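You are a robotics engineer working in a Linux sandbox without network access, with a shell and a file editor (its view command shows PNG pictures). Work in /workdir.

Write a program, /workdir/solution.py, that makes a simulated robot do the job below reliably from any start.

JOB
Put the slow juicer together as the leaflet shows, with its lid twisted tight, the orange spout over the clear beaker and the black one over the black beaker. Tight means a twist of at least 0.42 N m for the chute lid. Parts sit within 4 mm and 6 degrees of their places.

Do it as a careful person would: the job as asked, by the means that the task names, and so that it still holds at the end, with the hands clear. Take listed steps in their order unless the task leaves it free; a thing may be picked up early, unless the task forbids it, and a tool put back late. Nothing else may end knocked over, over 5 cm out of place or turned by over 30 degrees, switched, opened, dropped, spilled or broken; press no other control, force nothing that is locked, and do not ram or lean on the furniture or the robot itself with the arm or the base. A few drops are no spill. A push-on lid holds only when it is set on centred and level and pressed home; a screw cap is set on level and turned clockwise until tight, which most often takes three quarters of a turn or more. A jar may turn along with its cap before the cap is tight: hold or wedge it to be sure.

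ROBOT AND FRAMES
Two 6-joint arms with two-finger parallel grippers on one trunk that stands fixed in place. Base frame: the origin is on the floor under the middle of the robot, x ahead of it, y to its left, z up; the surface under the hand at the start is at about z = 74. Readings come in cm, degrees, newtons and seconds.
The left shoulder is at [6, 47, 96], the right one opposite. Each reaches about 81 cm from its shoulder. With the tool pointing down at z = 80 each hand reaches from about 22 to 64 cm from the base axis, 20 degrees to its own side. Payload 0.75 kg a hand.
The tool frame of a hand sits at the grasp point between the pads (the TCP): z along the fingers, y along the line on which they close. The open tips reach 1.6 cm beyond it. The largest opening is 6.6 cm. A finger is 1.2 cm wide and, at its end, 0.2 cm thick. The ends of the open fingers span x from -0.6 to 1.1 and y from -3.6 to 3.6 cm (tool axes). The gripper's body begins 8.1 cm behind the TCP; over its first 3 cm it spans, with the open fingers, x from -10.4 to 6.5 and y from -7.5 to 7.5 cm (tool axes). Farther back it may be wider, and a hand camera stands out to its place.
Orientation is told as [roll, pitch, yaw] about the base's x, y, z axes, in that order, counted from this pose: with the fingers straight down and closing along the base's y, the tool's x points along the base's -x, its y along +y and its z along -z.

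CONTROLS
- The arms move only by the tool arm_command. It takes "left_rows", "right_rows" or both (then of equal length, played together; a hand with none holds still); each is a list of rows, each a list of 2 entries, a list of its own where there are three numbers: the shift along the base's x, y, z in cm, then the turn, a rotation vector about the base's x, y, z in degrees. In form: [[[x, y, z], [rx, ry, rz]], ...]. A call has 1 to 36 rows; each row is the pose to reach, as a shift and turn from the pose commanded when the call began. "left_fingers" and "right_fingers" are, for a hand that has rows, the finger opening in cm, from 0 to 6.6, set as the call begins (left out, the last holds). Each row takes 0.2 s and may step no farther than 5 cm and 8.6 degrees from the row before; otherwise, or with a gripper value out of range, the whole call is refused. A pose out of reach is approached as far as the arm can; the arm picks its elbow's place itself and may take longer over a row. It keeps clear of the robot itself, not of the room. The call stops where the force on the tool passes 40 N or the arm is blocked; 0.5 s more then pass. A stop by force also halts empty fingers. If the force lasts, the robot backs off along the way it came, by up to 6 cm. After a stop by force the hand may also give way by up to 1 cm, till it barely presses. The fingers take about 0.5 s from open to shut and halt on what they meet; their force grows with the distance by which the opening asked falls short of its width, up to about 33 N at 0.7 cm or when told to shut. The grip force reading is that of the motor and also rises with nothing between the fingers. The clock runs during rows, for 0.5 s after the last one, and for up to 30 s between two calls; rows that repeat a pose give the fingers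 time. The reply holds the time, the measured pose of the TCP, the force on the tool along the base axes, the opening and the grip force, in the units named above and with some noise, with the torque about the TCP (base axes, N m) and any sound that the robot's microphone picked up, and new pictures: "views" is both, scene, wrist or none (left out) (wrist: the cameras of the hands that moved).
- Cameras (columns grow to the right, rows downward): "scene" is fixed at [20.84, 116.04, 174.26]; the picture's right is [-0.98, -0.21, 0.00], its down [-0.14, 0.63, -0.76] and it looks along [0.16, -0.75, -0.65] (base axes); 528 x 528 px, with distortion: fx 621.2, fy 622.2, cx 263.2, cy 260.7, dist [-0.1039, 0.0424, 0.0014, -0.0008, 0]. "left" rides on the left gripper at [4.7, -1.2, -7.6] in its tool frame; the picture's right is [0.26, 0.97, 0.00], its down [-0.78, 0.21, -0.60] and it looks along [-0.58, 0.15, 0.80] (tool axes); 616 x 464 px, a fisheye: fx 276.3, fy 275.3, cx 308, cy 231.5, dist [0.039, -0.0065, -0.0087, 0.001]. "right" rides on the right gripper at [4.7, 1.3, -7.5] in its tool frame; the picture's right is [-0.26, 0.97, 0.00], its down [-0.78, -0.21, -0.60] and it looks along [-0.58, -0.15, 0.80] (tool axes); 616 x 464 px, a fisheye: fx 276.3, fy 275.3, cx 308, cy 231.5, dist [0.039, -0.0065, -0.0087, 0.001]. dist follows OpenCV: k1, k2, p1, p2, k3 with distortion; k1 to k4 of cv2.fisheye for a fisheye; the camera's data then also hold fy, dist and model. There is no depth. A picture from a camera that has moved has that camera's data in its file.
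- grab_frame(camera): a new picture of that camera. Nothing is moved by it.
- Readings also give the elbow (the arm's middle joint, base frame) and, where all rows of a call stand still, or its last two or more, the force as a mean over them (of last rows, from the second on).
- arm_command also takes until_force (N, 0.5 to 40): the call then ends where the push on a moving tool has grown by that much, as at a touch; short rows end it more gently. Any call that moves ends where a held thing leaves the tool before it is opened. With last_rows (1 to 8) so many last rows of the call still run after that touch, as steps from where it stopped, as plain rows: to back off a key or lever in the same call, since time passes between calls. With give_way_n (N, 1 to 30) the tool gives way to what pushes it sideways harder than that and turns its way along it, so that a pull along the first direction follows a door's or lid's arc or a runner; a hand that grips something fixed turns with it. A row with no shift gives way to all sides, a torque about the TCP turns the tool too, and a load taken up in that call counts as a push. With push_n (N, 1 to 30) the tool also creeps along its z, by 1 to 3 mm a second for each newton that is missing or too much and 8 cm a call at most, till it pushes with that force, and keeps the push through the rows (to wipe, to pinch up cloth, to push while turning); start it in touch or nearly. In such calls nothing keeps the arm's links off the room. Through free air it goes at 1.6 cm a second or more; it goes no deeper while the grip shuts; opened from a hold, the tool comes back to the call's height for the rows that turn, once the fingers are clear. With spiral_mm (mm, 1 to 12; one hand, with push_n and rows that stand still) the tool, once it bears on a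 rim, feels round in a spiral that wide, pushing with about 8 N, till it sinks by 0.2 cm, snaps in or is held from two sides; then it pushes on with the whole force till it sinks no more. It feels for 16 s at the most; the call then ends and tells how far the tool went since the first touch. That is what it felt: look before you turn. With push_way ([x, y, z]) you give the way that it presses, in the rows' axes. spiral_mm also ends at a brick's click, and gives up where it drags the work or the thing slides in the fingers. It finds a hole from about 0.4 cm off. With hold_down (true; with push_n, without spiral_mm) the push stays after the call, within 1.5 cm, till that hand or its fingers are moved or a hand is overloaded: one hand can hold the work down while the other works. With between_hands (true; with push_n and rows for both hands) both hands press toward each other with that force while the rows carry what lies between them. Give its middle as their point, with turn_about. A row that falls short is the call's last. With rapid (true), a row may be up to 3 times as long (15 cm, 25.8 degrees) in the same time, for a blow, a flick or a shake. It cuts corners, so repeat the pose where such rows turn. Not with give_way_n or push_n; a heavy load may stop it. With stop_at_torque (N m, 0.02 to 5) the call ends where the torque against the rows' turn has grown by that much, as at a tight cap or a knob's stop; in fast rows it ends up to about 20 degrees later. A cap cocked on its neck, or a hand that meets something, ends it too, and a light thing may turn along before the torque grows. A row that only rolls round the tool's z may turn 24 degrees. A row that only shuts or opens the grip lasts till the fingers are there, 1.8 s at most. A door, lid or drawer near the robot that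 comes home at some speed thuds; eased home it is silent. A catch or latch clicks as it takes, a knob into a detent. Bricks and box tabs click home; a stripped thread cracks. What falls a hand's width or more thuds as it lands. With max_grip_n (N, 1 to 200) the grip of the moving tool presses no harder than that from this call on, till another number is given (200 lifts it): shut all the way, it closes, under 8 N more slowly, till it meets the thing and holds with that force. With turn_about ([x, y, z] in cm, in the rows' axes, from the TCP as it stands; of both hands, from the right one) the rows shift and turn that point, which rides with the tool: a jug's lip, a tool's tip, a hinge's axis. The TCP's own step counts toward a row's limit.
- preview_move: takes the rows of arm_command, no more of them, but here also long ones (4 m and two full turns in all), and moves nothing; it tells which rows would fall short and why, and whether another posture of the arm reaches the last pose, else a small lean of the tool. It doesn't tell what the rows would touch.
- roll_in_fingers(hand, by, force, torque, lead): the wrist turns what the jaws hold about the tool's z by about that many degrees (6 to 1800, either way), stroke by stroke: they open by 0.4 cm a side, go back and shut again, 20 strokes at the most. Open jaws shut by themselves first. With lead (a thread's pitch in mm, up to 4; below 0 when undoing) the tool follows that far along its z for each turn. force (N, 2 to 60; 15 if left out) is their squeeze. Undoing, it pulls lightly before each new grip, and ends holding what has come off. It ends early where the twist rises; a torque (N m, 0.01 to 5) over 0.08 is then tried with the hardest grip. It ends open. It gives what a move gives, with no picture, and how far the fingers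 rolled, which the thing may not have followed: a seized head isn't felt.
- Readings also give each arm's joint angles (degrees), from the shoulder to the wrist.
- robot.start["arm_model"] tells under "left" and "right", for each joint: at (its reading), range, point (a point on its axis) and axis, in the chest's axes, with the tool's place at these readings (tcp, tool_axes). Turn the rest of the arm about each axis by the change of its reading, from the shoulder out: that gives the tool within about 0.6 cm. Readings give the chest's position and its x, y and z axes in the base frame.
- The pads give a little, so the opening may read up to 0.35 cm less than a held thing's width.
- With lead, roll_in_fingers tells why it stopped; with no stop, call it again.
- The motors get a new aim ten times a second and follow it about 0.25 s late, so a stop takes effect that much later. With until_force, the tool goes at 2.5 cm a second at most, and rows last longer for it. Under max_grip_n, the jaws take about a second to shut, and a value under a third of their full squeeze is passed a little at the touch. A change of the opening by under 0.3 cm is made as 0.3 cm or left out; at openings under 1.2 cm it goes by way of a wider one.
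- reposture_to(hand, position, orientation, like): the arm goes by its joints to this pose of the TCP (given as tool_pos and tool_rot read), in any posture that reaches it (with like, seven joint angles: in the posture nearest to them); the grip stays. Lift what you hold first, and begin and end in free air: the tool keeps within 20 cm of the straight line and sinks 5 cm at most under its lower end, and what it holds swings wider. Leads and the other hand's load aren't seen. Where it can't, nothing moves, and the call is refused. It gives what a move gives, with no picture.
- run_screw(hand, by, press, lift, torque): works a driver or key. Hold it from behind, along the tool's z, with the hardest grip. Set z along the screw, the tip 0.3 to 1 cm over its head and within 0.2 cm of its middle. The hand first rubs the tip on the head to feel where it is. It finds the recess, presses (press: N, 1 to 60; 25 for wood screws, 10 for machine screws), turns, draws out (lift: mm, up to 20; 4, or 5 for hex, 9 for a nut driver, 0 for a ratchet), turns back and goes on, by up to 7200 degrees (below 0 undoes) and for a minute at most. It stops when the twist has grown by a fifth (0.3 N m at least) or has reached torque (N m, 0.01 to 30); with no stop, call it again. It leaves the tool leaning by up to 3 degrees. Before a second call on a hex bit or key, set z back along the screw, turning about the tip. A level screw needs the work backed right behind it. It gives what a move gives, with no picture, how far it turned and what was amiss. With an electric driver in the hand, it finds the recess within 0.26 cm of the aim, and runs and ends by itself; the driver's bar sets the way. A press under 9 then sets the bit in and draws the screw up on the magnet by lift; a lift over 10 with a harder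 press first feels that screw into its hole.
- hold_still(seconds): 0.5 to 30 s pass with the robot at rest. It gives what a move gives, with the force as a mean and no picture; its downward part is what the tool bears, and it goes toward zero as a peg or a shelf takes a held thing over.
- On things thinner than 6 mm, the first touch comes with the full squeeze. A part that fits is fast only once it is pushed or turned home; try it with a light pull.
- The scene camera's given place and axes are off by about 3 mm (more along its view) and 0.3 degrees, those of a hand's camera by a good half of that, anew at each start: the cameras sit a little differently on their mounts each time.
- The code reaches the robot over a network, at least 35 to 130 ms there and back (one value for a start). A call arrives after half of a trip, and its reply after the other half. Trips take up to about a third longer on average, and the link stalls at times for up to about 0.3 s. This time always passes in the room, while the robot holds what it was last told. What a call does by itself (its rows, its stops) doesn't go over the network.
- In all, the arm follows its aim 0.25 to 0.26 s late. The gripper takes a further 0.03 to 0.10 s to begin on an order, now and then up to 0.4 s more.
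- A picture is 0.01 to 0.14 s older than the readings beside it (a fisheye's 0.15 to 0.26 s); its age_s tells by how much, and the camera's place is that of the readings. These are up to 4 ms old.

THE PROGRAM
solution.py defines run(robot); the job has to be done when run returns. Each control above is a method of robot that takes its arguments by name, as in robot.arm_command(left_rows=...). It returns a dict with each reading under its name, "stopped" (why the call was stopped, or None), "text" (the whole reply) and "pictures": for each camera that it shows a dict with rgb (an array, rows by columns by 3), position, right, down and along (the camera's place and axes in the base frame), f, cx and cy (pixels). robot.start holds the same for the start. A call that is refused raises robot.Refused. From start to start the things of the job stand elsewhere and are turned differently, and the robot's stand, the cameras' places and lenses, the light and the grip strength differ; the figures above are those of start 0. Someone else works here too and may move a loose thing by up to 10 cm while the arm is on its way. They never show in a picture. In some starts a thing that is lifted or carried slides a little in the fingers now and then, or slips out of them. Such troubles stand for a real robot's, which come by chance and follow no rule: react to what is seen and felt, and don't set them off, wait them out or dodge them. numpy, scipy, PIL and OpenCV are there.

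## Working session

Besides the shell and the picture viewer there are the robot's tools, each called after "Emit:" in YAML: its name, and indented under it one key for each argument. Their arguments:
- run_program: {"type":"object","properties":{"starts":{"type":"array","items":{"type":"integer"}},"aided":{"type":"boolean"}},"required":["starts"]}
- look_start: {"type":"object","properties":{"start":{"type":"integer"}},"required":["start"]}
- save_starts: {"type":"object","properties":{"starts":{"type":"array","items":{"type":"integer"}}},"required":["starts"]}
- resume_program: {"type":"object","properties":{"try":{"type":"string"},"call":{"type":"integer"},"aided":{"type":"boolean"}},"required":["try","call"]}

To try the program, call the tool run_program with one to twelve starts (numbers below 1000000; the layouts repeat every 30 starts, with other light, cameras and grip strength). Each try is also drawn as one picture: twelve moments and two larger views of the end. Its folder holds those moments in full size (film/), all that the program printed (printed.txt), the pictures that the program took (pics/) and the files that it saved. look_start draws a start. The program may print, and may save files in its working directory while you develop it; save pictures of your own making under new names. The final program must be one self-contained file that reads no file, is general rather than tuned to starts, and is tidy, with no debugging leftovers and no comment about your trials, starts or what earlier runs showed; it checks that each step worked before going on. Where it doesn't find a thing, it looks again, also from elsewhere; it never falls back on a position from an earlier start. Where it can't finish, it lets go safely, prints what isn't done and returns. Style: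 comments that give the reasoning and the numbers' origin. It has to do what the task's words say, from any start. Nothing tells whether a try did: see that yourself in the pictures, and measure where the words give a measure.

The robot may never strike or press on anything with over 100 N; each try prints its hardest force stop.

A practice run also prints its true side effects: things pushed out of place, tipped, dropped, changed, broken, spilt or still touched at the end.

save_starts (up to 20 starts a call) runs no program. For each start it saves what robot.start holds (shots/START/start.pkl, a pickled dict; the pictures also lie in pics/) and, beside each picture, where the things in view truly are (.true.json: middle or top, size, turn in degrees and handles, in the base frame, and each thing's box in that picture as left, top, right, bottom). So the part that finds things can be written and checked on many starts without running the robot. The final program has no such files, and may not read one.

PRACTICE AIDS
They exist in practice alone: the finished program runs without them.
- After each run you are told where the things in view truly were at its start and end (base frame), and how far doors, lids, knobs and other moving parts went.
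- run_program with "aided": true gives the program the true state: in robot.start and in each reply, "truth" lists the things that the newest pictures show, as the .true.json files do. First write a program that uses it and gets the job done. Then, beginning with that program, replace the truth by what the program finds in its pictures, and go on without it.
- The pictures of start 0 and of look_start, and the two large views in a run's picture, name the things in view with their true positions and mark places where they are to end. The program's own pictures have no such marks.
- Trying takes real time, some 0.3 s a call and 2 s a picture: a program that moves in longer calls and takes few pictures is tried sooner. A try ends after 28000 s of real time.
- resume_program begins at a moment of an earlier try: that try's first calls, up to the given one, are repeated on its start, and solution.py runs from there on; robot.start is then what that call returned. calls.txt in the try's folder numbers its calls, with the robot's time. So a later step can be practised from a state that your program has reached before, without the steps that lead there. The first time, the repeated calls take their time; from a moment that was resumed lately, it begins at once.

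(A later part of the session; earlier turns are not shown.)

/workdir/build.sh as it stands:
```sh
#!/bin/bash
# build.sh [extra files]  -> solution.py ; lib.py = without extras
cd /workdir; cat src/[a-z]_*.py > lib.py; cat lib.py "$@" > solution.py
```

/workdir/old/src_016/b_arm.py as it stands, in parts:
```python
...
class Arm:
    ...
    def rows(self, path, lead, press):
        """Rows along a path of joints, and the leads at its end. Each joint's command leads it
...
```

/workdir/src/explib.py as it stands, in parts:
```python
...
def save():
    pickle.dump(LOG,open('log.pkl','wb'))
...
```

```bash
cd /workdir; cat src/h_job.py
```

```text
# ---------------------------------------------------------------- the job

# Lookouts 34 cm over the table, as (x, y towards the hand's own side, azimuth inwards, tilt).
# The camera's clear part of the picture covers some 50 by 20 cm from there.
LOOKOUTS = [(35, 14, 35, 3), (50, 24, 15, 12), (50, 42, 0, 8), (36, 38, 0, 0)]
MORE_LOOKOUTS = [(30, 24, 70, 0), (46, 12, 50, 20), (60, 30, 20, 28), (44, 56, -20, 8)]
# Where a part that catches on a rim is tried next, in cm from where it seems to belong.
TRIES = [(0, 0), (0, 0), (0.22, 0.11), (-0.22, -0.11), (-0.11, 0.22), (0.11, -0.22)]
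TIGHT = 0.42  # N m
SEATED = [0.18, 0.18, 0.1, 0.8, 0.8, 4]  # how truly a part lies once it is let go on its seat


class Job:
    def __init__(self, robot):
        arms = [Arm(robot, "left"), Arm(robot, "right")]
        self.world = World(arms)
        self.planner = Planner(self.world)
        self.hands = {arm: Hand(arm, self.world) for arm in arms}
        self.things = self.world.things
        self.base = self.things["base"]
        self.active = self.hands[arms[0]]
        self.left = list(GRIPS)
        for arm in arms:
            self.world.read(View(robot.start["pictures"][arm.side], arm))

    def hand(self, arm):
        """An arm's hand, with the other one out of its way."""
        if self.active.arm is not arm:
            self.active.park()
            self.active = self.hands[arm]
        return self.active

    def look_out(self, arm, x, y, azimuth, tilt, sought=None):
        hand, out = self.hand(arm), -arm.sign
        hand.travel(pose([x, out * y + 5, TABLE + 34], tool_axes(-out * azimuth, tilt)),
                    fingers=OPEN)
        hand.look(sought)
        return hand.view

    def find(self, thing):
        """Looks from one place after another till a thing shows, the last hand first."""
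        arms = sorted(self.hands, key=lambda arm: arm is not self.active.arm)
        for lookouts, arm in itertools.product((LOOKOUTS, MORE_LOOKOUTS), arms):
            for lookout in lookouts:
                if thing.local is None:
                    self.look_out(arm, *lookout, thing)
        if thing.local is None and not (thing is not self.base and self.on_seat(thing)):
            raise Trouble("the %s is nowhere to be seen" % thing.name)

    def on_seat(self, thing):
        """Whether a part that is not on the table has slid into its place."""
        seat = self.planner.seat(thing)
        hand = self.hand(min(self.hands, key=lambda arm: abs(arm.shoulder[1] - seat[1, 3])))
        for aside in (-25, 25):
            axes = tool_axes(heading(seat[:3, 3] - hand.arm.shoulder) + aside, 25)
            hand.travel(backed(pose(seat[:3, 3] + UP * thing.shape.height, axes), BACK + 5))
            self.world.put(thing, seat, SEATED, self.base)
            if hand.look(thing) and thing.trust > SURE:
                return True
            self.world.forget(thing)
        return False

    def grasp(self, thing, leg):
        """Closes the fingers on a thing, after a look from above and one from close by."""
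        hand, grip, world = self.hand(leg.arm), thing.grip, self.world
        above = backed(leg.taking, BACK)
        hand.travel(shifted(above, UP * max(0, TABLE + 12 - above[2, 3])), fingers=OPEN)
        near = np.clip((grip.depth + 0.6) / max(abs(leg.hold[2, 2]), 0.1), 2.5, BACK)
        for distance in (near, 0):
            if thing.holder is None:
                world.shake(thing, [0.25, 0.25, 0, 0, 0, 1.5])
            if not hand.look(thing):
                world.forget(thing)
                raise Trouble("the %s is not where it was" % thing.name)
            tool = matched(world.frame(thing), leg.hold, leg.taking, 360 if thing.shape.keys else 1)
            moved = step_of(inverse(leg.taking) @ tool)
            if np.linalg.norm(moved[:3]) > 2 or np.linalg.norm(moved[3:]) > 12:
                raise Trouble("the %s has moved" % thing.name)
            hand.straight(backed(tool, distance), pace=2.0 if distance else 1.0,
                          fingers=max(grip.gap, 4.0) if distance else grip.gap)
        hand.settle(tool, 0.15)
        self.close(hand, thing)

    def close(self, hand, thing):
        grip = thing.grip
        hand.fingers(0, max_grip_n=grip.force)
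        if grip.force < 8 or hand.arm.width > grip.width + 0.2:
            hand.arm.wait(1.5)  # a gentle grip shuts slowly, and any may begin late
        for _ in range(3):
            if grip.force < 8 and hand.arm.width > grip.width + 0.1:  # its tips rub on the table
                hand.straight(shifted(hand.tool, 0.15 * UP))
                hand.arm.wait(1.5)
        if not grip.least < hand.arm.width < grip.width + 0.4:
            raise Trouble("the fingers have not closed well on the %s" % thing.name)

    def take(self, thing, leg):
        self.grasp(thing, leg)
        hand, lift = self.active, 3.0
        if thing.holder is self.base:
            lift = max(GRIPS[thing.name].entry + 1.5 - self.offset(thing)[2, 3], 1.5)
        self.world.put(thing, self.world.frame(thing), [0.25, 0.25, 0.2, 3, 3, 4], leg.arm)
        hand.straight(shifted(hand.tool, lift * UP))

    def offset(self, thing):
        """A thing's pose in the frame of its seat."""
        return inverse(self.planner.seat(thing)) @ self.world.frame(thing)

    def seated(self, thing):
        """The other parts are centred by what they sit on; a beaker only by the hand, and it
        is allowed the 4 mm of the job less the 1 mm that the pictures may be off."""
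        off, middle = self.offset(thing), thing.shape.middle
        shift, drop = apply(off, middle) - middle, GRIPS[thing.name].drop
        if drop:  # it has fallen into the chamber or not; the lid will show if it stands proud
            return shift[2] < drop - 0.3 and np.hypot(*shift[:2]) < 0.9
        return (np.hypot(*shift[:2]) < (0.28 if "beaker" in thing.name else 0.55)
                and abs(shift[2]) < 0.4 and lean(off) < min(5.5, 17 / thing.shape.radius)
                and not (thing.shape.keys and abs(heading(off[:, 0])) > 6))

    def aim(self, leg, height, aside=(0, 0), spin=0):
        """The tool's pose with the held thing so high over where it is to go."""
        thing = self.active.held
        goal = shifted(self.planner.seat(thing) if leg.spot is None else leg.spot, (*aside, height))
        hold = inverse(self.active.in_hand())
        tool = matched(goal, hold, leg.setting, thing.grip.turn)
        return tool @ inverse(hold) @ pose(axes=about_z(spin)) @ hold

    def watch(self, leg):
        """Looks at the held thing. Each aim allows for a small slide; a large one needs a new
        plan. If it no longer shows at all, it is set down, to be found and taken afresh."""
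        hand, thing = self.active, self.active.held
        if not hand.look():
            hand.straight(shifted(hand.tool, 3 * UP))
            if not hand.look():
                self.put_away()
                raise Trouble("the %s does not show in the hand" % thing.name)
        if lean(leg.hold @ hand.in_hand()) > 15:
            raise Trouble("the %s has swung in the fingers" % thing.name)

    def height(self, leg):
        """How high the held thing's underside is over where it is to go."""
        hand = self.active
        return -hand.miss(self.aim(leg, 0), hand.in_hand()[:3, 3])[2]

    def lower(self, leg, lowest, aside):
        """Lowers the held thing in short steps, each aimed afresh, till it is that low or
        bears on something. The arm then stays behind, with about 4 N to the cm; friction
        alone also holds it back at times, but shows as less than 4 N."""
        hand, height = self.active, self.height(leg)
        foot = hand.in_hand()[:3, 3]
        while height > lowest:
            height = max(height - 0.55, lowest)
            tool = self.aim(leg, height, aside)
            hand.step(tool, foot, touching=True)
            if -hand.miss(tool, foot)[2] > (0.7 if hand.arm.force[2] > 4 else 1.3):
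                break

    def wind_in(self, leg, aside):
        """The auger's socket is six-sided and takes the shaft within some 12 degrees. Resting
        on the shaft, the auger is turned to and fro, ever wider, till it has sunk."""
        hand = self.active
        for spin in np.r_[4:16:4, 16:-16:-4, -16:32:4, 32:-33:-4]:
            height = self.height(leg)
            if not 0.5 < height < 3.5:
                break
            hand.play([hand.posture(self.aim(leg, height, aside, spin))], press=4)

    def centre(self, thing):
        """The socket leaves the auger 18 degrees of play either way, and its rounded flight
        shows its turn no better. So it is held lightly and turned by 40 degrees, within which
        it meets the shaft and the fingers slip on it, and then back by 18."""
        hand, place = self.active, self.world.frame(thing)
        start, space = hand.tool, self.planner.space(hand.arm, thing, thing.grip, True)
        way = min((1, -1), key=lambda way: space.cost([swung(start, place, way * 28)]))
        hand.fingers(0, max_grip_n=12)
        for angles in (range(-4, -13, -4), range(-8, 29, 4), range(25, 9, -3)):
            hand.play([hand.posture(swung(start, place, way * angle)) for angle in angles])

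    def insert(self, leg, entry, drop):
        """Brings the held thing down; where it catches, looks again and tries a little aside."""
        hand, thing = self.active, self.active.held
        height, lowest = entry + 0.5, drop - 0.25 if drop else -0.9
        down = drop + thing.grip.slack
        for aside in TRIES:
            tool = self.aim(leg, height, aside)
            hand.straight(tool)
            hand.settle(tool, 0.1, hand.in_hand()[:3, 3])
            self.lower(leg, lowest, aside)
            if thing.shape.bead and leg.spot is None:
                self.wind_in(leg, aside)
            self.world.jolt()
            if self.height(leg) > down:
                self.watch(leg)
            if self.height(leg) < down:
                return
            height = self.height(leg) + 0.9
        raise Trouble("the %s does not go down" % thing.name)

    def set_down(self, thing, leg):
        hand, grip, world = self.active, thing.grip, self.world
        entry, drop = (grip.entry, grip.drop) if leg.spot is None else (0.3, 0)
        self.watch(leg)
        over = self.aim(leg, entry + 3)
        hand.travel(hand.vantage(over, self.things[grip.on]) if leg.spot is None else over)
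        self.watch(leg)
        hand.travel(self.aim(leg, entry + 1.5))
        self.watch(leg)
        self.insert(leg, entry, drop)
        if thing.shape.bead and leg.spot is None:
            self.centre(thing)
        place = self.aim(leg, 0) @ hand.in_hand()
        place = place @ pose(axes=about_z(heading((inverse(place) @ world.frame(thing))[:, 0])))
        hand.fingers(grip.gap, max_grip_n=200)
        if leg.spot is None:
            world.put(thing, place, SEATED, self.base)
        else:
            world.put(thing, place, rest(place) + [0.3, 0.3, 0, 0, 0, 4])
        self.withdraw(thing)

    def withdraw(self, thing):
        """Draws the fingers back, and looks at the thing that they have let go."""
        hand = self.active
        hand.straight(backed(hand.tool, 3), pace=0.8)
        hand.straight(backed(hand.tool, BACK - 3), fingers=OPEN)
        for _ in range(3):
            if hand.look(thing):
                return
            if thing.local is not None:
                hand.travel(hand.vantage(shifted(hand.tool, 4 * UP), thing))
        self.world.forget(thing)
        raise Trouble("the %s does not show where it was put" % thing.name)

    def put_away(self):
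        """Sets the held thing down by feel: on a free place, or else right where it is."""
        hand, thing = self.active, self.active.held
        try:
            leg = self.planner.way_out(thing)
            hand.travel(self.aim(leg, 4))
            self.lower(leg, -2, (0, 0))
        except Trouble:
            fall = self.world.frame(thing)[2, 3] - TABLE + 1
            hand.arm.follow(hand.line(shifted(hand.tool, -fall * UP), 0.8), until_force=10)
        self.let_go()

    def let_go(self):
        """Opens the fingers and draws them back, as the thing may still stand between them."""
        hand = self.active
        if hand.held:
            self.world.forget(hand.held)
        hand.fingers(min(hand.arm.width + 1.7, OPEN), max_grip_n=200)
        with contextlib.suppress(Trouble):
            hand.straight(backed(hand.tool, 3), pace=0.8)

    def recover(self):
        """Frees the hand after a mishap; it keeps what it still holds."""
        hand = self.active
        hand.arm.wait(1.0)  # emptied fingers take that to shut
        if not hand.held or hand.arm.width < hand.held.grip.least:
            self.let_go()
        for _ in range(6):
            if hand.space().clearance(hand.arm.q) > 1.0:
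                break
            way = UP if hand.held else -hand.tool[:3, 2]
            with contextlib.suppress(Trouble):
                hand.straight(shifted(hand.tool, 2 * way))

    def fit(self, thing):
        """Brings a part to its seat, in as many carries as that takes."""
        for _ in range(10):
            try:
                if thing.local is None:
                    self.find(thing)
                if thing.holder is self.base and self.seated(thing):
                    return self.settle(thing)
                leg = self.planner.next_leg(thing)
                if leg is None:
                    if thing.holder is None:  # something else may have been taken for it
                        self.world.forget(thing)
                    raise Trouble("no hand can bring the %s to its place" % thing.name)
                if thing.holder is not leg.arm:
                    self.take(thing, leg)
                self.set_down(thing, leg)
            except Trouble as trouble:
                print("Trying again:", trouble)
                self.recover()
        raise Trouble("the %s is not in its place" % thing.name)

    def settle(self, thing, sunk=0):
        """A seated part stands level at a known height, which helps the later pictures."""
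        off = self.offset(thing)
        place = pose([*apply(off, thing.shape.middle)[:2], -sunk], about_z(heading(off[:, 0])))
        self.world.put(thing, self.planner.seat(thing) @ place, [0.12, 0.12, 0.06, 0.4, 0.4, 2],
                       self.base)

    def fasten(self):
        """Gets the lid tight; after a mishap it is first put right again, if need be."""
        lid = self.things["lid"]
        for _ in range(3):
            try:
                return self.tighten()
            except Trouble as trouble:
                print("Trying again:", trouble)
                self.recover()
                self.fit(lid)
        raise Trouble("the lid does not get tight")

    def tighten(self):
        """Screws the lid down in strokes. The chamber's spout comes up against the base's rim,
        which keeps it from turning along, and a press keeps it from riding up there.

        The wrist's friction adds some 0.14 N m to the reading, give or take 0.15. The twist
        grows by 0.02 N m a degree, so the lid is turned on for 14 degrees after it first reads
        tight, unless it reads 0.3 more, as it does at the thread's end."""
        lid = self.things["lid"]
        leg, arc = self.planner.stroke(lid)
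        self.grasp(lid, leg)
        hand, peak, beyond, total = self.active, 0, 0, 0

        def turned(angle, up=0):
            return hand.posture(shifted(swung(start, self.world.frame(lid), angle), up * UP))

        def done():
            return beyond >= 14 or peak > TIGHT + 0.3 or total > 240

        while True:
            start, angle = hand.tool, 0
            while angle < arc and not done():
                step = 6 if peak < 0.12 else 3 if peak < TIGHT else 2
                angle, total = angle + step, total + step
                hand.play([turned(-angle)], press=min(8 + 30 * peak, 24))
                twist = hand.arm.torque[2] - 0.14
                beyond += step * (peak > TIGHT and twist > TIGHT - 0.1)
                peak = max(peak, twist)
            if done():
                break
            hand.fingers(OPEN)
            hand.play([turned(a, 0.5) for a in np.r_[-angle:0:5.0, 0]])
            hand.look(lid)
            tool = matched(self.world.frame(lid), leg.hold, leg.taking, 1)
            hand.straight(tool)
            hand.settle(tool, 0.2)
            self.close(hand, lid)
        start = hand.tool
        hand.play([hand.arm.q, turned(1.5)])  # the strain goes out before the fingers open
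        hand.fingers(OPEN)
        self.world.jolt()
        self.withdraw(lid)
        if peak < TIGHT:
            raise Trouble("the lid turns freely")
        self.settle(lid, 0.3)

    def assemble(self):
        views = [self.look_out(arm, *lookout) for arm in self.hands for lookout in LOOKOUTS]
        self.find(self.base)
        self.world.place_leaflet(views)
        for name in GRIPS:
            self.fit(self.things[name])
            if name == "lid":
                self.fasten()
            self.left.remove(name)

    def leave(self):
        """Sets down what the hand may still hold, and takes the hand away."""
        for _ in range(4):
            try:
                if self.active.held:
                    self.put_away()
                return self.active.park()
            except Trouble as trouble:
                print("Trying again:", trouble)
                self.recover()


def run(robot):
    job = Job(robot)
    try:
        job.assemble()
    except Trouble as trouble:
        print("Stopped: %s. Not done: %s." % (trouble, ", ".join(job.left)))
        job.recover()
    job.leave()
```

```bash
cd /workdir; ./build.sh; cmp lib.py solution.py && wc solution.py; grep -n "open(\|pickle\|truth" solution.py; python -m pyflakes solution.py 2>/dev/null
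```

```text
  2032  12949 102232 solution.py
```

Emit:
run_program:
  starts: [101,102,103,104,105,106,107,108,110,111,112,113]

```text
start 101: the program ran to its end; ended at 611 s after 465 calls; force stops 0; side effects: none; picture: runs/032_start101/film.png
truly, at the start (base frame, cm): juice beaker middle [33.7, -23.9, 77.3], turned 98.0 degrees; pulp beaker middle [44.8, 66.0, 77.3], turned 65.0 degrees; shaft seal middle [59.4, 59.2, 74.5], turned -70.0 degrees; juicing chamber middle [47.6, 34.7, 77.7], turned 1.0 degrees; wiper cage middle [25.4, 18.5, 77.2], turned 179.0 degrees; strainer cone middle [47.7, -20.3, 77.4], turned -168.0 degrees; auger middle [28.3, -14.4, 77.8], turned 28.0 degrees; feed funnel middle [28.9, 34.7, 75.7], turned -1.0 degrees; food pusher middle [43.8, -6.8, 77.9], turned 63.0 degrees; chute lid middle [30.8, 50.8, 77.3], turned 81.0 degrees; slow juicer base middle [43.0, 13.0, 80.7], turned -90.0 degrees
truly, at the end (base frame, cm): juice beaker middle [42.9, 3.8, 78.5], turned 24.0 degrees; pulp beaker middle [43.1, 22.1, 78.5], turned 15.0 degrees; juicing chamber middle [43.1, 12.9, 87.2], turned -92.0 degrees; feed funnel middle [43.0, 12.9, 97.3], turned 46.0 degrees; food pusher middle [43.0, 12.9, 96.4], turned 73.0 degrees; chute lid middle [43.1, 12.9, 93.5], turned 59.0 degrees
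Trying again: the seal has moved

start 102: the program ran to its end; ended at 596 s after 464 calls; force stops 0; side effects: none; picture: runs/032_start102/film.png
truly, at the start (base frame, cm): juice beaker middle [48.8, -26.2, 77.3], turned -83.0 degrees; pulp beaker middle [59.2, 30.3, 77.3], turned 102.0 degrees; shaft seal middle [39.0, 30.2, 74.5], turned 175.0 degrees; juicing chamber middle [49.5, 16.5, 77.7], turned 162.0 degrees; wiper cage middle [63.8, -16.1, 77.2], turned -61.0 degrees; strainer cone middle [53.7, -41.2, 77.4], turned 58.0 degrees; auger middle [29.2, -38.4, 77.8], turned -137.0 degrees; feed funnel middle [30.8, -11.2, 75.7], turned -174.0 degrees; food pusher middle [28.8, -27.6, 77.9], turned 172.0 degrees; chute lid middle [34.1, 41.2, 77.3], turned 24.0 degrees; slow juicer base middle [48.0, -7.0, 80.7], turned -90.0 degrees
truly, at the end (base frame, cm): juice beaker middle [48.1, -16.1, 78.5], turned 48.0 degrees; pulp beaker middle [48.0, 2.2, 78.5], turned 80.0 degrees; juicing chamber middle [48.1, -7.1, 87.2], turned -92.0 degrees; feed funnel middle [48.1, -7.1, 97.3], turned -161.0 degrees; food pusher middle [48.1, -7.2, 96.4], turned -70.0 degrees; chute lid middle [48.1, -7.1, 93.5], turned 8.0 degrees

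start 103: the program ran to its end; ended at 776 s after 547 calls; force stops 0; side effects: none; picture: runs/032_start103/film.png
truly, at the start (base frame, cm): juice beaker middle [47.5, -19.7, 77.3], turned 148.0 degrees; pulp beaker middle [53.0, 48.3, 77.3], turned -1.0 degrees; shaft seal middle [37.8, 33.8, 74.5], turned -78.0 degrees; juicing chamber middle [48.1, 30.5, 77.7], turned -103.0 degrees; wiper cage middle [67.2, -25.4, 77.2], turned -23.0 degrees; strainer cone middle [34.0, -26.5, 77.4], turned 82.0 degrees; auger middle [31.9, -13.7, 77.8], turned -148.0 degrees; feed funnel middle [32.8, 19.5, 75.7], turned -44.0 degrees; food pusher middle [35.7, -5.0, 77.9], turned -111.0 degrees; chute lid middle [32.6, 49.4, 77.3], turned -95.0 degrees; slow juicer base middle [48.0, 3.0, 80.7], turned -90.0 degrees
truly, at the end (base frame, cm): juice beaker middle [48.1, -6.2, 78.5], turned -102.0 degrees; pulp beaker middle [48.1, 12.2, 78.5], turned -152.0 degrees; juicing chamber middle [48.1, 3.0, 87.2], turned -92.0 degrees; feed funnel middle [48.0, 3.0, 97.3], turned -146.0 degrees; food pusher middle [48.0, 3.0, 96.4], turned -156.0 degrees; chute lid middle [48.1, 3.0, 93.5], turned 1.0 degrees
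Trying again: the left hand did not get there: stopped in row 6 (left hand): the held thing left the tool; the commanded pose is now the measured one

start 104: the program ran to its end; ended at 611 s after 465 calls; force stops 0; side effects: none; picture: runs/032_start104/film.png
truly, at the start (base frame, cm): juice beaker middle [40.5, -41.2, 77.3], turned 170.0 degrees; pulp beaker middle [30.6, 12.9, 77.3], turned -53.0 degrees; shaft seal middle [34.0, 32.8, 74.5], turned -24.0 degrees; juicing chamber middle [49.0, 21.8, 77.7], turned 166.0 degrees; wiper cage middle [38.5, -23.9, 77.2], turned -123.0 degrees; strainer cone middle [59.9, -35.6, 77.4], turned 46.0 degrees; auger middle [63.2, -21.2, 77.8], turned -46.0 degrees; feed funnel middle [32.7, 0.3, 75.7], turned 88.0 degrees; food pusher middle [43.4, -49.3, 77.9], turned 103.0 degrees; chute lid middle [48.1, 42.5, 77.3], turned 130.0 degrees; slow juicer base middle [48.0, -2.0, 80.7], turned -90.0 degrees
truly, at the end (base frame, cm): juice beaker middle [48.1, -11.1, 78.5], turned -20.0 degrees; pulp beaker middle [48.0, 7.1, 78.5], turned 7.0 degrees; juicing chamber middle [48.0, -2.1, 87.2], turned -93.0 degrees; feed funnel middle [48.0, -2.0, 97.3], turned -170.0 degrees; food pusher middle [48.1, -2.0, 96.4], turned -106.0 degrees; chute lid middle [48.0, -2.1, 93.5], turned 101.0 degrees

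start 105: the program ran to its end; ended at 602 s after 453 calls; force stops 0; side effects: none; picture: runs/032_start105/film.png
truly, at the start (base frame, cm): juice beaker middle [33.4, -13.5, 77.3], turned -59.0 degrees; pulp beaker middle [62.0, 51.2, 77.3], turned -89.0 degrees; shaft seal middle [23.9, 32.6, 74.5], turned -86.0 degrees; juicing chamber middle [43.8, 36.7, 77.7], turned -141.0 degrees; wiper cage middle [62.8, -8.2, 77.2], turned -143.0 degrees; strainer cone middle [49.7, -30.4, 77.4], turned -169.0 degrees; auger middle [25.0, 6.5, 77.8], turned -155.0 degrees; feed funnel middle [26.6, 21.5, 75.7], turned -79.0 degrees; food pusher middle [37.2, -31.9, 77.9], turned -128.0 degrees; chute lid middle [32.1, 55.0, 77.3], turned -108.0 degrees; slow juicer base middle [43.0, 8.0, 80.7], turned -90.0 degrees
truly, at the end (base frame, cm): juice beaker middle [43.0, -1.1, 78.5], turned -119.0 degrees; pulp beaker middle [43.1, 17.1, 78.5], turned -159.0 degrees; juicing chamber middle [43.1, 7.9, 87.2], turned -93.0 degrees; feed funnel middle [43.0, 7.8, 97.3], turned -49.0 degrees; food pusher middle [43.1, 7.9, 96.4], turned 162.0 degrees; chute lid middle [43.1, 7.9, 93.5], turned 6.0 degrees
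Trying again: the left hand did not get there: stopped in row 6 (left hand): the held thing left the tool; the commanded pose is now the measured one

start 106: the program ran to its end; ended at 624 s after 472 calls; force stops 0; side effects: none; picture: runs/032_start106/film.png
truly, at the start (base frame, cm): juice beaker middle [34.5, -10.6, 77.3], turned 77.0 degrees; pulp beaker middle [58.0, 46.0, 77.3], turned 166.0 degrees; shaft seal middle [39.8, 17.0, 74.5], turned -30.0 degrees; juicing chamber middle [58.5, 31.8, 77.7], turned 177.0 degrees; wiper cage middle [38.8, -29.7, 77.2], turned 89.0 degrees; strainer cone middle [53.6, -19.6, 77.4], turned 119.0 degrees; auger middle [38.5, 3.5, 77.8], turned 92.0 degrees; feed funnel middle [41.0, 35.4, 75.7], turned 44.0 degrees; food pusher middle [42.2, -20.4, 77.9], turned -95.0 degrees; chute lid middle [45.1, 52.3, 77.3], turned -149.0 degrees; slow juicer base middle [53.0, 8.0, 80.7], turned -90.0 degrees
truly, at the end (base frame, cm): juice beaker middle [52.9, -1.3, 78.5], turned -179.0 degrees; pulp beaker middle [53.1, 17.1, 78.5], turned 25.0 degrees; juicing chamber middle [53.2, 8.0, 87.2], turned -91.0 degrees; feed funnel middle [53.2, 8.1, 97.3], turned -13.0 degrees; food pusher middle [53.3, 8.0, 96.4], turned -179.0 degrees; chute lid middle [53.2, 8.0, 93.5], turned -37.0 degrees

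start 107: the program ran to its end; ended at 620 s after 459 calls; force stops 0; side effects: none; picture: runs/032_start107/film.png
truly, at the start (base frame, cm): juice beaker middle [31.5, -36.6, 77.3], turned 175.0 degrees; pulp beaker middle [44.0, 34.0, 77.3], turned 3.0 degrees; shaft seal middle [30.0, 39.2, 74.5], turned 177.0 degrees; juicing chamber middle [40.7, 21.7, 77.7], turned 3.0 degrees; wiper cage middle [62.9, -19.5, 77.2], turned -7.0 degrees; strainer cone middle [49.7, -38.0, 77.4], turned -110.0 degrees; auger middle [44.9, -50.6, 77.8], turned -174.0 degrees; feed funnel middle [25.0, 21.7, 75.7], turned 175.0 degrees; food pusher middle [39.7, -21.9, 77.9], turned 121.0 degrees; chute lid middle [44.3, 46.0, 77.3], turned -9.0 degrees; slow juicer base middle [43.0, -2.0, 80.7], turned -90.0 degrees
truly, at the end (base frame, cm): juice beaker middle [43.0, -11.2, 78.5], turned 125.0 degrees; pulp beaker middle [43.1, 7.1, 78.5], turned -157.0 degrees; juicing chamber middle [42.9, -1.9, 87.2], turned -91.0 degrees; feed funnel middle [42.9, -1.9, 97.3], turned -110.0 degrees; food pusher middle [43.0, -2.0, 96.4], turned 41.0 degrees; chute lid middle [42.9, -1.9, 93.5], turned 104.0 degrees
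Trying again: the right hand did not get there: stopped in row 8 (right hand): the held thing left the tool; the commanded pose is now the measured one

start 108: the program ran to its end; ended at 656 s after 494 calls; force stops 0; side effects: none; picture: runs/032_start108/film.png
truly, at the start (base frame, cm): juice beaker middle [53.2, -20.7, 77.3], turned -169.0 degrees; pulp beaker middle [68.8, 54.0, 77.3], turned -110.0 degrees; shaft seal middle [39.9, 44.6, 74.5], turned -62.0 degrees; juicing chamber middle [63.1, 38.6, 77.7], turned 160.0 degrees; wiper cage middle [44.0, -2.0, 77.2], turned 74.0 degrees; strainer cone middle [70.0, -18.7, 77.4], turned 78.0 degrees; auger middle [59.4, -11.8, 77.8], turned -117.0 degrees; feed funnel middle [44.7, 34.7, 75.7], turned 150.0 degrees; food pusher middle [43.8, 22.8, 77.9], turned 159.0 degrees; chute lid middle [51.6, 57.8, 77.3], turned 160.0 degrees; slow juicer base middle [58.0, 13.0, 80.7], turned -90.0 degrees; wooden bridge middle [41.5, -89.0, 74.6], turned -90.0 degrees; long post middle [63.0, -80.5, 81.7], turned -90.0 degrees; long post middle [63.0, -85.5, 81.7], turned -90.0 degrees; wooden bridge middle [53.0, -89.0, 74.6], turned -90.0 degrees; short post middle [63.0, -90.5, 79.7], turned -90.0 degrees
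truly, at the end (base frame, cm): juice beaker middle [58.0, 3.8, 78.5], turned 152.0 degrees; pulp beaker middle [58.1, 22.1, 78.5], turned 160.0 degrees; juicing chamber middle [58.1, 12.9, 87.2], turned -92.0 degrees; feed funnel middle [58.1, 12.9, 97.3], turned -170.0 degrees; food pusher middle [58.2, 12.8, 96.4], turned -99.0 degrees; chute lid middle [58.1, 12.9, 93.5], turned -71.0 degrees

start 110: the program ran to its end; ended at 579 s after 467 calls; force stops 0; side effects: none; picture: runs/032_start110/film.png
truly, at the start (base frame, cm): juice beaker middle [29.8, -30.7, 77.3], turned 159.0 degrees; pulp beaker middle [45.3, 61.3, 77.3], turned -126.0 degrees; shaft seal middle [56.2, 44.3, 74.5], turned 53.0 degrees; juicing chamber middle [45.5, 43.3, 77.7], turned -103.0 degrees; wiper cage middle [27.8, 15.4, 77.2], turned -67.0 degrees; strainer cone middle [49.8, -23.8, 77.4], turned -37.0 degrees; auger middle [56.1, 11.1, 77.8], turned 95.0 degrees; feed funnel middle [27.8, 39.6, 75.7], turned 55.0 degrees; food pusher middle [53.1, -4.4, 77.9], turned -125.0 degrees; chute lid middle [27.9, 56.9, 77.3], turned -152.0 degrees; slow juicer base middle [43.0, 18.0, 80.7], turned -90.0 degrees
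truly, at the end (base frame, cm): juice beaker middle [43.1, 8.9, 78.5], turned 68.0 degrees; pulp beaker middle [43.1, 27.1, 78.5], turned 24.0 degrees; juicing chamber middle [43.0, 18.0, 87.2], turned -92.0 degrees; feed funnel middle [43.0, 18.0, 97.3], turned 103.0 degrees; food pusher middle [42.9, 18.0, 96.4], turned -134.0 degrees; chute lid middle [43.0, 18.0, 93.5], turned -86.0 degrees; long post middle [48.0, -75.5, 81.7], turned -90.0 degrees; long post middle [48.0, -80.5, 81.7], turned -90.0 degrees

start 111: the program ran to its end; ended at 597 s after 441 calls; force stops 0; side effects: none; picture: runs/032_start111/film.png
truly, at the start (base frame, cm): juice beaker middle [36.3, -26.2, 77.3], turned -145.0 degrees; pulp beaker middle [54.4, 34.3, 77.3], turned -57.0 degrees; shaft seal middle [36.4, 10.9, 74.5], turned -68.0 degrees; juicing chamber middle [53.2, 19.9, 77.7], turned -177.0 degrees; wiper cage middle [57.6, -38.8, 77.2], turned -6.0 degrees; strainer cone middle [67.6, -7.2, 77.4], turned 173.0 degrees; auger middle [45.6, -34.9, 77.8], turned 176.0 degrees; feed funnel middle [38.2, -14.1, 75.7], turned 6.0 degrees; food pusher middle [39.5, -0.7, 77.9], turned -16.0 degrees; chute lid middle [36.5, 46.5, 77.3], turned -116.0 degrees; slow juicer base middle [53.0, -2.0, 80.7], turned -90.0 degrees
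truly, at the end (base frame, cm): juice beaker middle [53.1, -11.2, 78.5], turned 5.0 degrees; pulp beaker middle [53.1, 7.1, 78.5], turned 163.0 degrees; juicing chamber middle [53.1, -2.0, 87.2], turned -92.0 degrees; feed funnel middle [53.1, -2.0, 97.3], turned -33.0 degrees; food pusher middle [53.0, -2.0, 96.4], turned 33.0 degrees; chute lid middle [53.1, -2.0, 93.5], turned -126.0 degrees
Trying again: the seal is not where it was

start 112: the program ran to its end; ended at 583 s after 451 calls; force stops 0; side effects: none; picture: runs/032_start112/film.png
truly, at the start (base frame, cm): juice beaker middle [30.0, -24.3, 77.3], turned -96.0 degrees; pulp beaker middle [43.6, 58.9, 77.3], turned -114.0 degrees; shaft seal middle [50.7, 44.1, 74.5], turned 162.0 degrees; juicing chamber middle [38.8, 39.7, 77.7], turned -100.0 degrees; wiper cage middle [56.3, 0.3, 77.2], turned -83.0 degrees; strainer cone middle [53.2, -19.6, 77.4], turned -76.0 degrees; auger middle [25.6, 1.0, 77.8], turned -48.0 degrees; feed funnel middle [24.9, 35.1, 75.7], turned -15.0 degrees; food pusher middle [33.9, -10.8, 77.9], turned 142.0 degrees; chute lid middle [27.4, 62.7, 77.3], turned -171.0 degrees; slow juicer base middle [38.0, 13.0, 80.7], turned -90.0 degrees; juicer leaflet middle [66.5, 35.2, 87.3], turned -97.0 degrees
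truly, at the end (base frame, cm): juice beaker middle [38.0, 3.9, 78.5], turned -177.0 degrees; pulp beaker middle [38.0, 22.1, 78.5], turned 20.0 degrees; juicing chamber middle [38.0, 12.8, 87.2], turned -92.0 degrees; feed funnel middle [38.0, 12.8, 97.3], turned 37.0 degrees; food pusher middle [37.9, 12.9, 96.4], turned 135.0 degrees; chute lid middle [38.0, 12.8, 93.5], turned -111.0 degrees; long post middle [43.0, -80.5, 81.7], turned -90.0 degrees
Trying again: the pulp beaker has moved
Trying again: the right hand did not get there: stopped in row 5 (right hand): the held thing left the tool; the commanded pose is now the measured one

start 113: the program ran to its end; ended at 607 s after 474 calls; force stops 0; side effects: none; picture: runs/032_start113/film.png
truly, at the start (base frame, cm): juice beaker middle [42.0, -40.6, 77.3], turned 82.0 degrees; pulp beaker middle [46.5, 49.4, 77.3], turned -147.0 degrees; shaft seal middle [56.6, 32.5, 74.5], turned 130.0 degrees; juicing chamber middle [46.9, 34.4, 77.7], turned -90.0 degrees; wiper cage middle [50.8, -23.1, 77.2], turned -47.0 degrees; strainer cone middle [28.4, -24.4, 77.4], turned 99.0 degrees; auger middle [38.2, -14.3, 77.8], turned 35.0 degrees; feed funnel middle [23.9, 12.2, 75.7], turned 42.0 degrees; food pusher middle [30.0, -3.0, 77.9], turned -14.0 degrees; chute lid middle [27.5, 37.0, 77.3], turned -72.0 degrees; slow juicer base middle [43.0, 8.0, 80.7], turned -90.0 degrees
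truly, at the end (base frame, cm): juice beaker middle [43.0, -1.1, 78.5], turned 51.0 degrees; pulp beaker middle [43.0, 17.1, 78.5], turned 12.0 degrees; juicing chamber middle [43.1, 8.0, 87.2], turned -93.0 degrees; feed funnel middle [43.1, 7.9, 97.3], turned -179.0 degrees; food pusher middle [43.1, 7.9, 96.4], turned -3.0 degrees; chute lid middle [43.1, 8.0, 93.5], turned 53.0 degrees
```

```bash
cd /workdir; cp -r src old/src_032; ls runs/032_start105; for s in 103 105 107 112; do echo == $s; cat runs/032_start$s/printed.txt; grep -n -i "left the tool\|stopped" runs/032_start$s/calls.txt | cut -c1-260; done; head -c 1500 runs/032_start105/calls.txt
```

```text
calls.txt
film
film.png
pics
printed.txt
solution.py
== 103
Trying again: the left hand did not get there: stopped in row 6 (left hand): the held thing left the tool; the commanded pose is now the measured one
== 105
Trying again: the left hand did not get there: stopped in row 6 (left hand): the held thing left the tool; the commanded pose is now the measured one
== 107
Trying again: the right hand did not get there: stopped in row 8 (right hand): the held thing left the tool; the commanded pose is now the measured one
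== 112
Trying again: the pulp beaker has moved
Trying again: the right hand did not get there: stopped in row 5 (right hand): the held thing left the tool; the commanded pose is now the measured one
1 12.1 s arm_command
2 13.2 s hold_still
3 13.3 s grab_frame
4 18.1 s arm_command
5 19.1 s hold_still
6 19.2 s grab_frame
7 21.9 s arm_command
8 23.0 s hold_still
9 23.1 s grab_frame
10 25.8 s arm_command
11 26.9 s hold_still
12 27.0 s grab_frame
13 29.2 s arm_command
14 31.4 s arm_command
15 32.5 s hold_still
16 32.6 s grab_frame
17 35.6 s arm_command
18 36.8 s hold_still
19 36.9 s grab_frame
20 39.5 s arm_command
21 40.6 s hold_still
22 40.7 s grab_frame
23 43.1 s arm_command
24 44.2 s hold_still
25 44.3 s grab_frame
26 50.8 s arm_command
27 54.2 s arm_command
28 55.3 s hold_still
29 55.4 s grab_frame
30 56.9 s arm_command
31 58.0 s hold_still
32 58.1 s grab_frame
33 60.2 s arm_command
34 61.8 s arm_command
35 63.2 s arm_command
36 64.3 s hold_still
37 64.4 s grab_frame
38 69.5 s arm_command
39 70.6 s hold_still
40 70.7 s grab_frame
41 72.2 s arm_command
42 73.3 s hold_still
43 73.4 s grab_frame
44 74.4 s arm_command
45 75.2 s arm_command
46 76.0 s arm_command
47 76.8 s arm_command
48 77.7 s arm_command
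49 78.5 s arm_command
50 79.5 s arm_command
51 81.1 s arm_command
52 82.5 s arm_command
53 83.6 s hold_still
54 83.7 s grab_frame
55 88.4 s arm_command
56 94.0 s arm_command
57 95.1 s hold_still
58 95.2 s grab_frame
59 96.9 s arm_command
60 98.0 s hold_still
61 98.1 s grab_frame
62 100.2 s arm_command
63 101.8 s arm_command
64 103.0 s arm_command
65 104.1 s hold_still
66 104.2 s grab_frame
67 108.7 s arm_command
68 109.8 s hold_still
69 109.9 s grab_frame
70 111.6 s arm_comm
```

View /workdir/runs/032_start105/film.png

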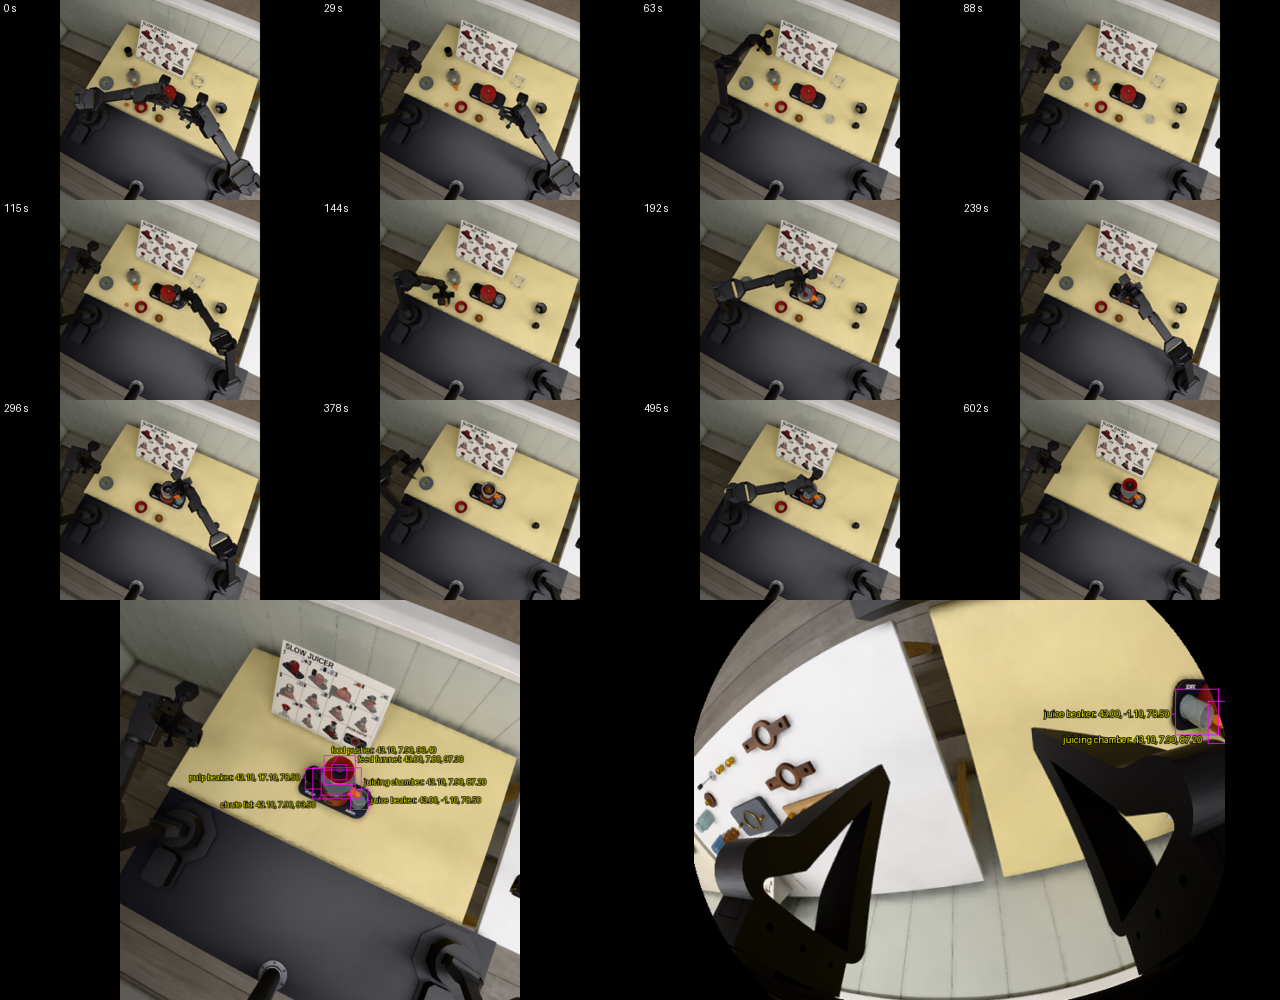

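```bash
cd /workdir; for s in 103 105 107 112; do echo == $s; python - <<EOF
L=[l.split() for l in open('runs/032_start$s/calls.txt')]
for i,l in enumerate(L[:-1]):
    if l[3]=='hold_still' and L[i+1][3]!='grab_frame': print(l, end=' ')
print()
EOF
done; ls runs/032_start105/pics | head -20; ls runs/032_start105/pics | wc -l
```

```text
== 103
['94', '146.3', 's', 'hold_still'] ['263', '351.1', 's', 'hold_still'] 
== 105
['93', '146.0', 's', 'hold_still'] ['292', '392.9', 's', 'hold_still'] 
== 107
['93', '149.3', 's', 'hold_still'] ['222', '306.3', 's', 'hold_still'] 
== 112
['33', '60.3', 's', 'hold_still'] ['101', '156.9', 's', 'hold_still'] ['218', '296.3', 's', 'hold_still'] 
000_left.json
000_left.png
000_right.json
000_right.png
000_scene.json
000_scene.png
004_left.json
004_left.png
008_left.json
008_left.png
011_left.json
011_left.png
015_left.json
015_left.png
020_right.json
020_right.png
024_right.json
024_right.png
027_right.json
027_right.png
164
```

```bash
cd /workdir; cat > slipm.py <<'EOF'
import sys,glob,os
from PIL import Image, ImageDraw
# slipm.py RUN start:call ... -> pictures around that call
run=sys.argv[1]; rows=[]
for a in sys.argv[2:]:
    s,c=a.split(':'); c=int(c)
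    d=f'runs/{run}_start{s}'
    L=[l.split() for l in open(d+'/calls.txt')]
    grabs=[int(l[0]) for l in L if l[3]=='grab_frame']
    pics=sorted([p for p in glob.glob(d+'/pics/*.png') if not os.path.basename(p).startswith('000')], key=lambda p:int(os.path.basename(p).split('_')[0]))
    assert len(pics)==len(grabs),(len(pics),len(grabs))
    k=max(i for i,g in enumerate(grabs) if g<c)
    rows.append([(f'{s} call {grabs[i]}',pics[i]) for i in range(k-1,min(k+4,len(pics)))])
W,H=370,278
im=Image.new('RGB',(5*W,len(rows)*H))
for r,row in enumerate(rows):
    for c,(t,p) in enumerate(row):
        x=Image.open(p).convert('RGB').resize((W,H)); ImageDraw.Draw(x).text((4,4),t,fill=(0,255,0)); im.paste(x,(c*W,r*H))
im.save('v/a.png')
EOF
rm -f v/a.png; python slipm.py 032 103:263 105:292 107:222 112:218
```

```text
(no output)
```

View /workdir/v/a.png

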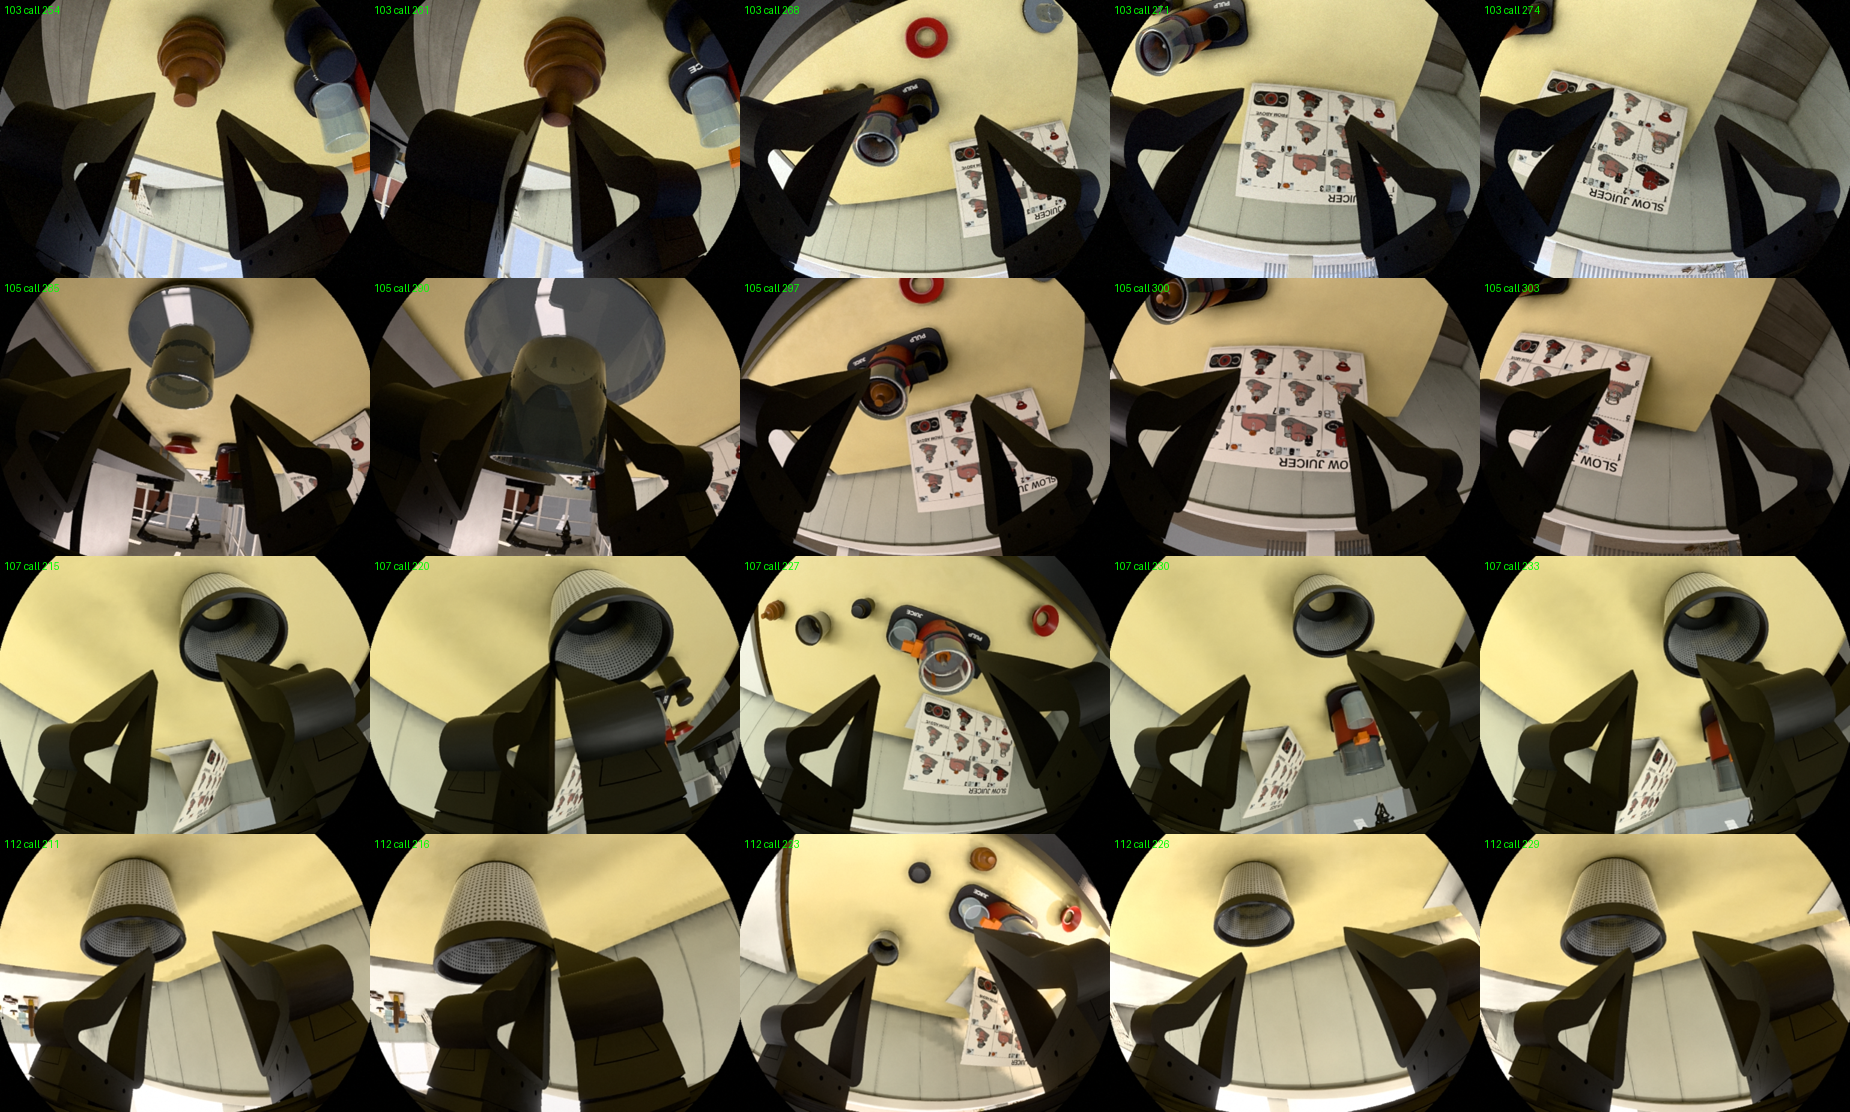

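```bash
cd /workdir; cat > allp.py <<'EOF'
import sys,glob,os
from PIL import Image, ImageDraw
# allp.py RUN start from to -> all pictures of these calls
run,s,a,b=sys.argv[1],sys.argv[2],int(sys.argv[3]),int(sys.argv[4])
d=f'runs/{run}_start{s}'
L=[l.split() for l in open(d+'/calls.txt')]
grabs=[int(l[0]) for l in L if l[3]=='grab_frame']
pics=sorted([p for p in glob.glob(d+'/pics/*.png') if not os.path.basename(p).startswith('000')], key=lambda p:int(os.path.basename(p).split('_')[0]))
sel=[(g,p) for g,p in zip(grabs,pics) if a<=g<=b]
W,H,N=308,232,6
im=Image.new('RGB',(N*W,-(-len(sel)//N)*H))
for k,(g,p) in enumerate(sel):
    x=Image.open(p).convert('RGB').resize((W,H)); ImageDraw.Draw(x).text((4,4),f'{s} call {g} {os.path.basename(p)}',fill=(0,255,0)); im.paste(x,(k%N*W,k//N*H))
im.save('v/a.png')
EOF
rm -f v/a.png; python allp.py 032 103 265 400
```

```text
(no output)
```

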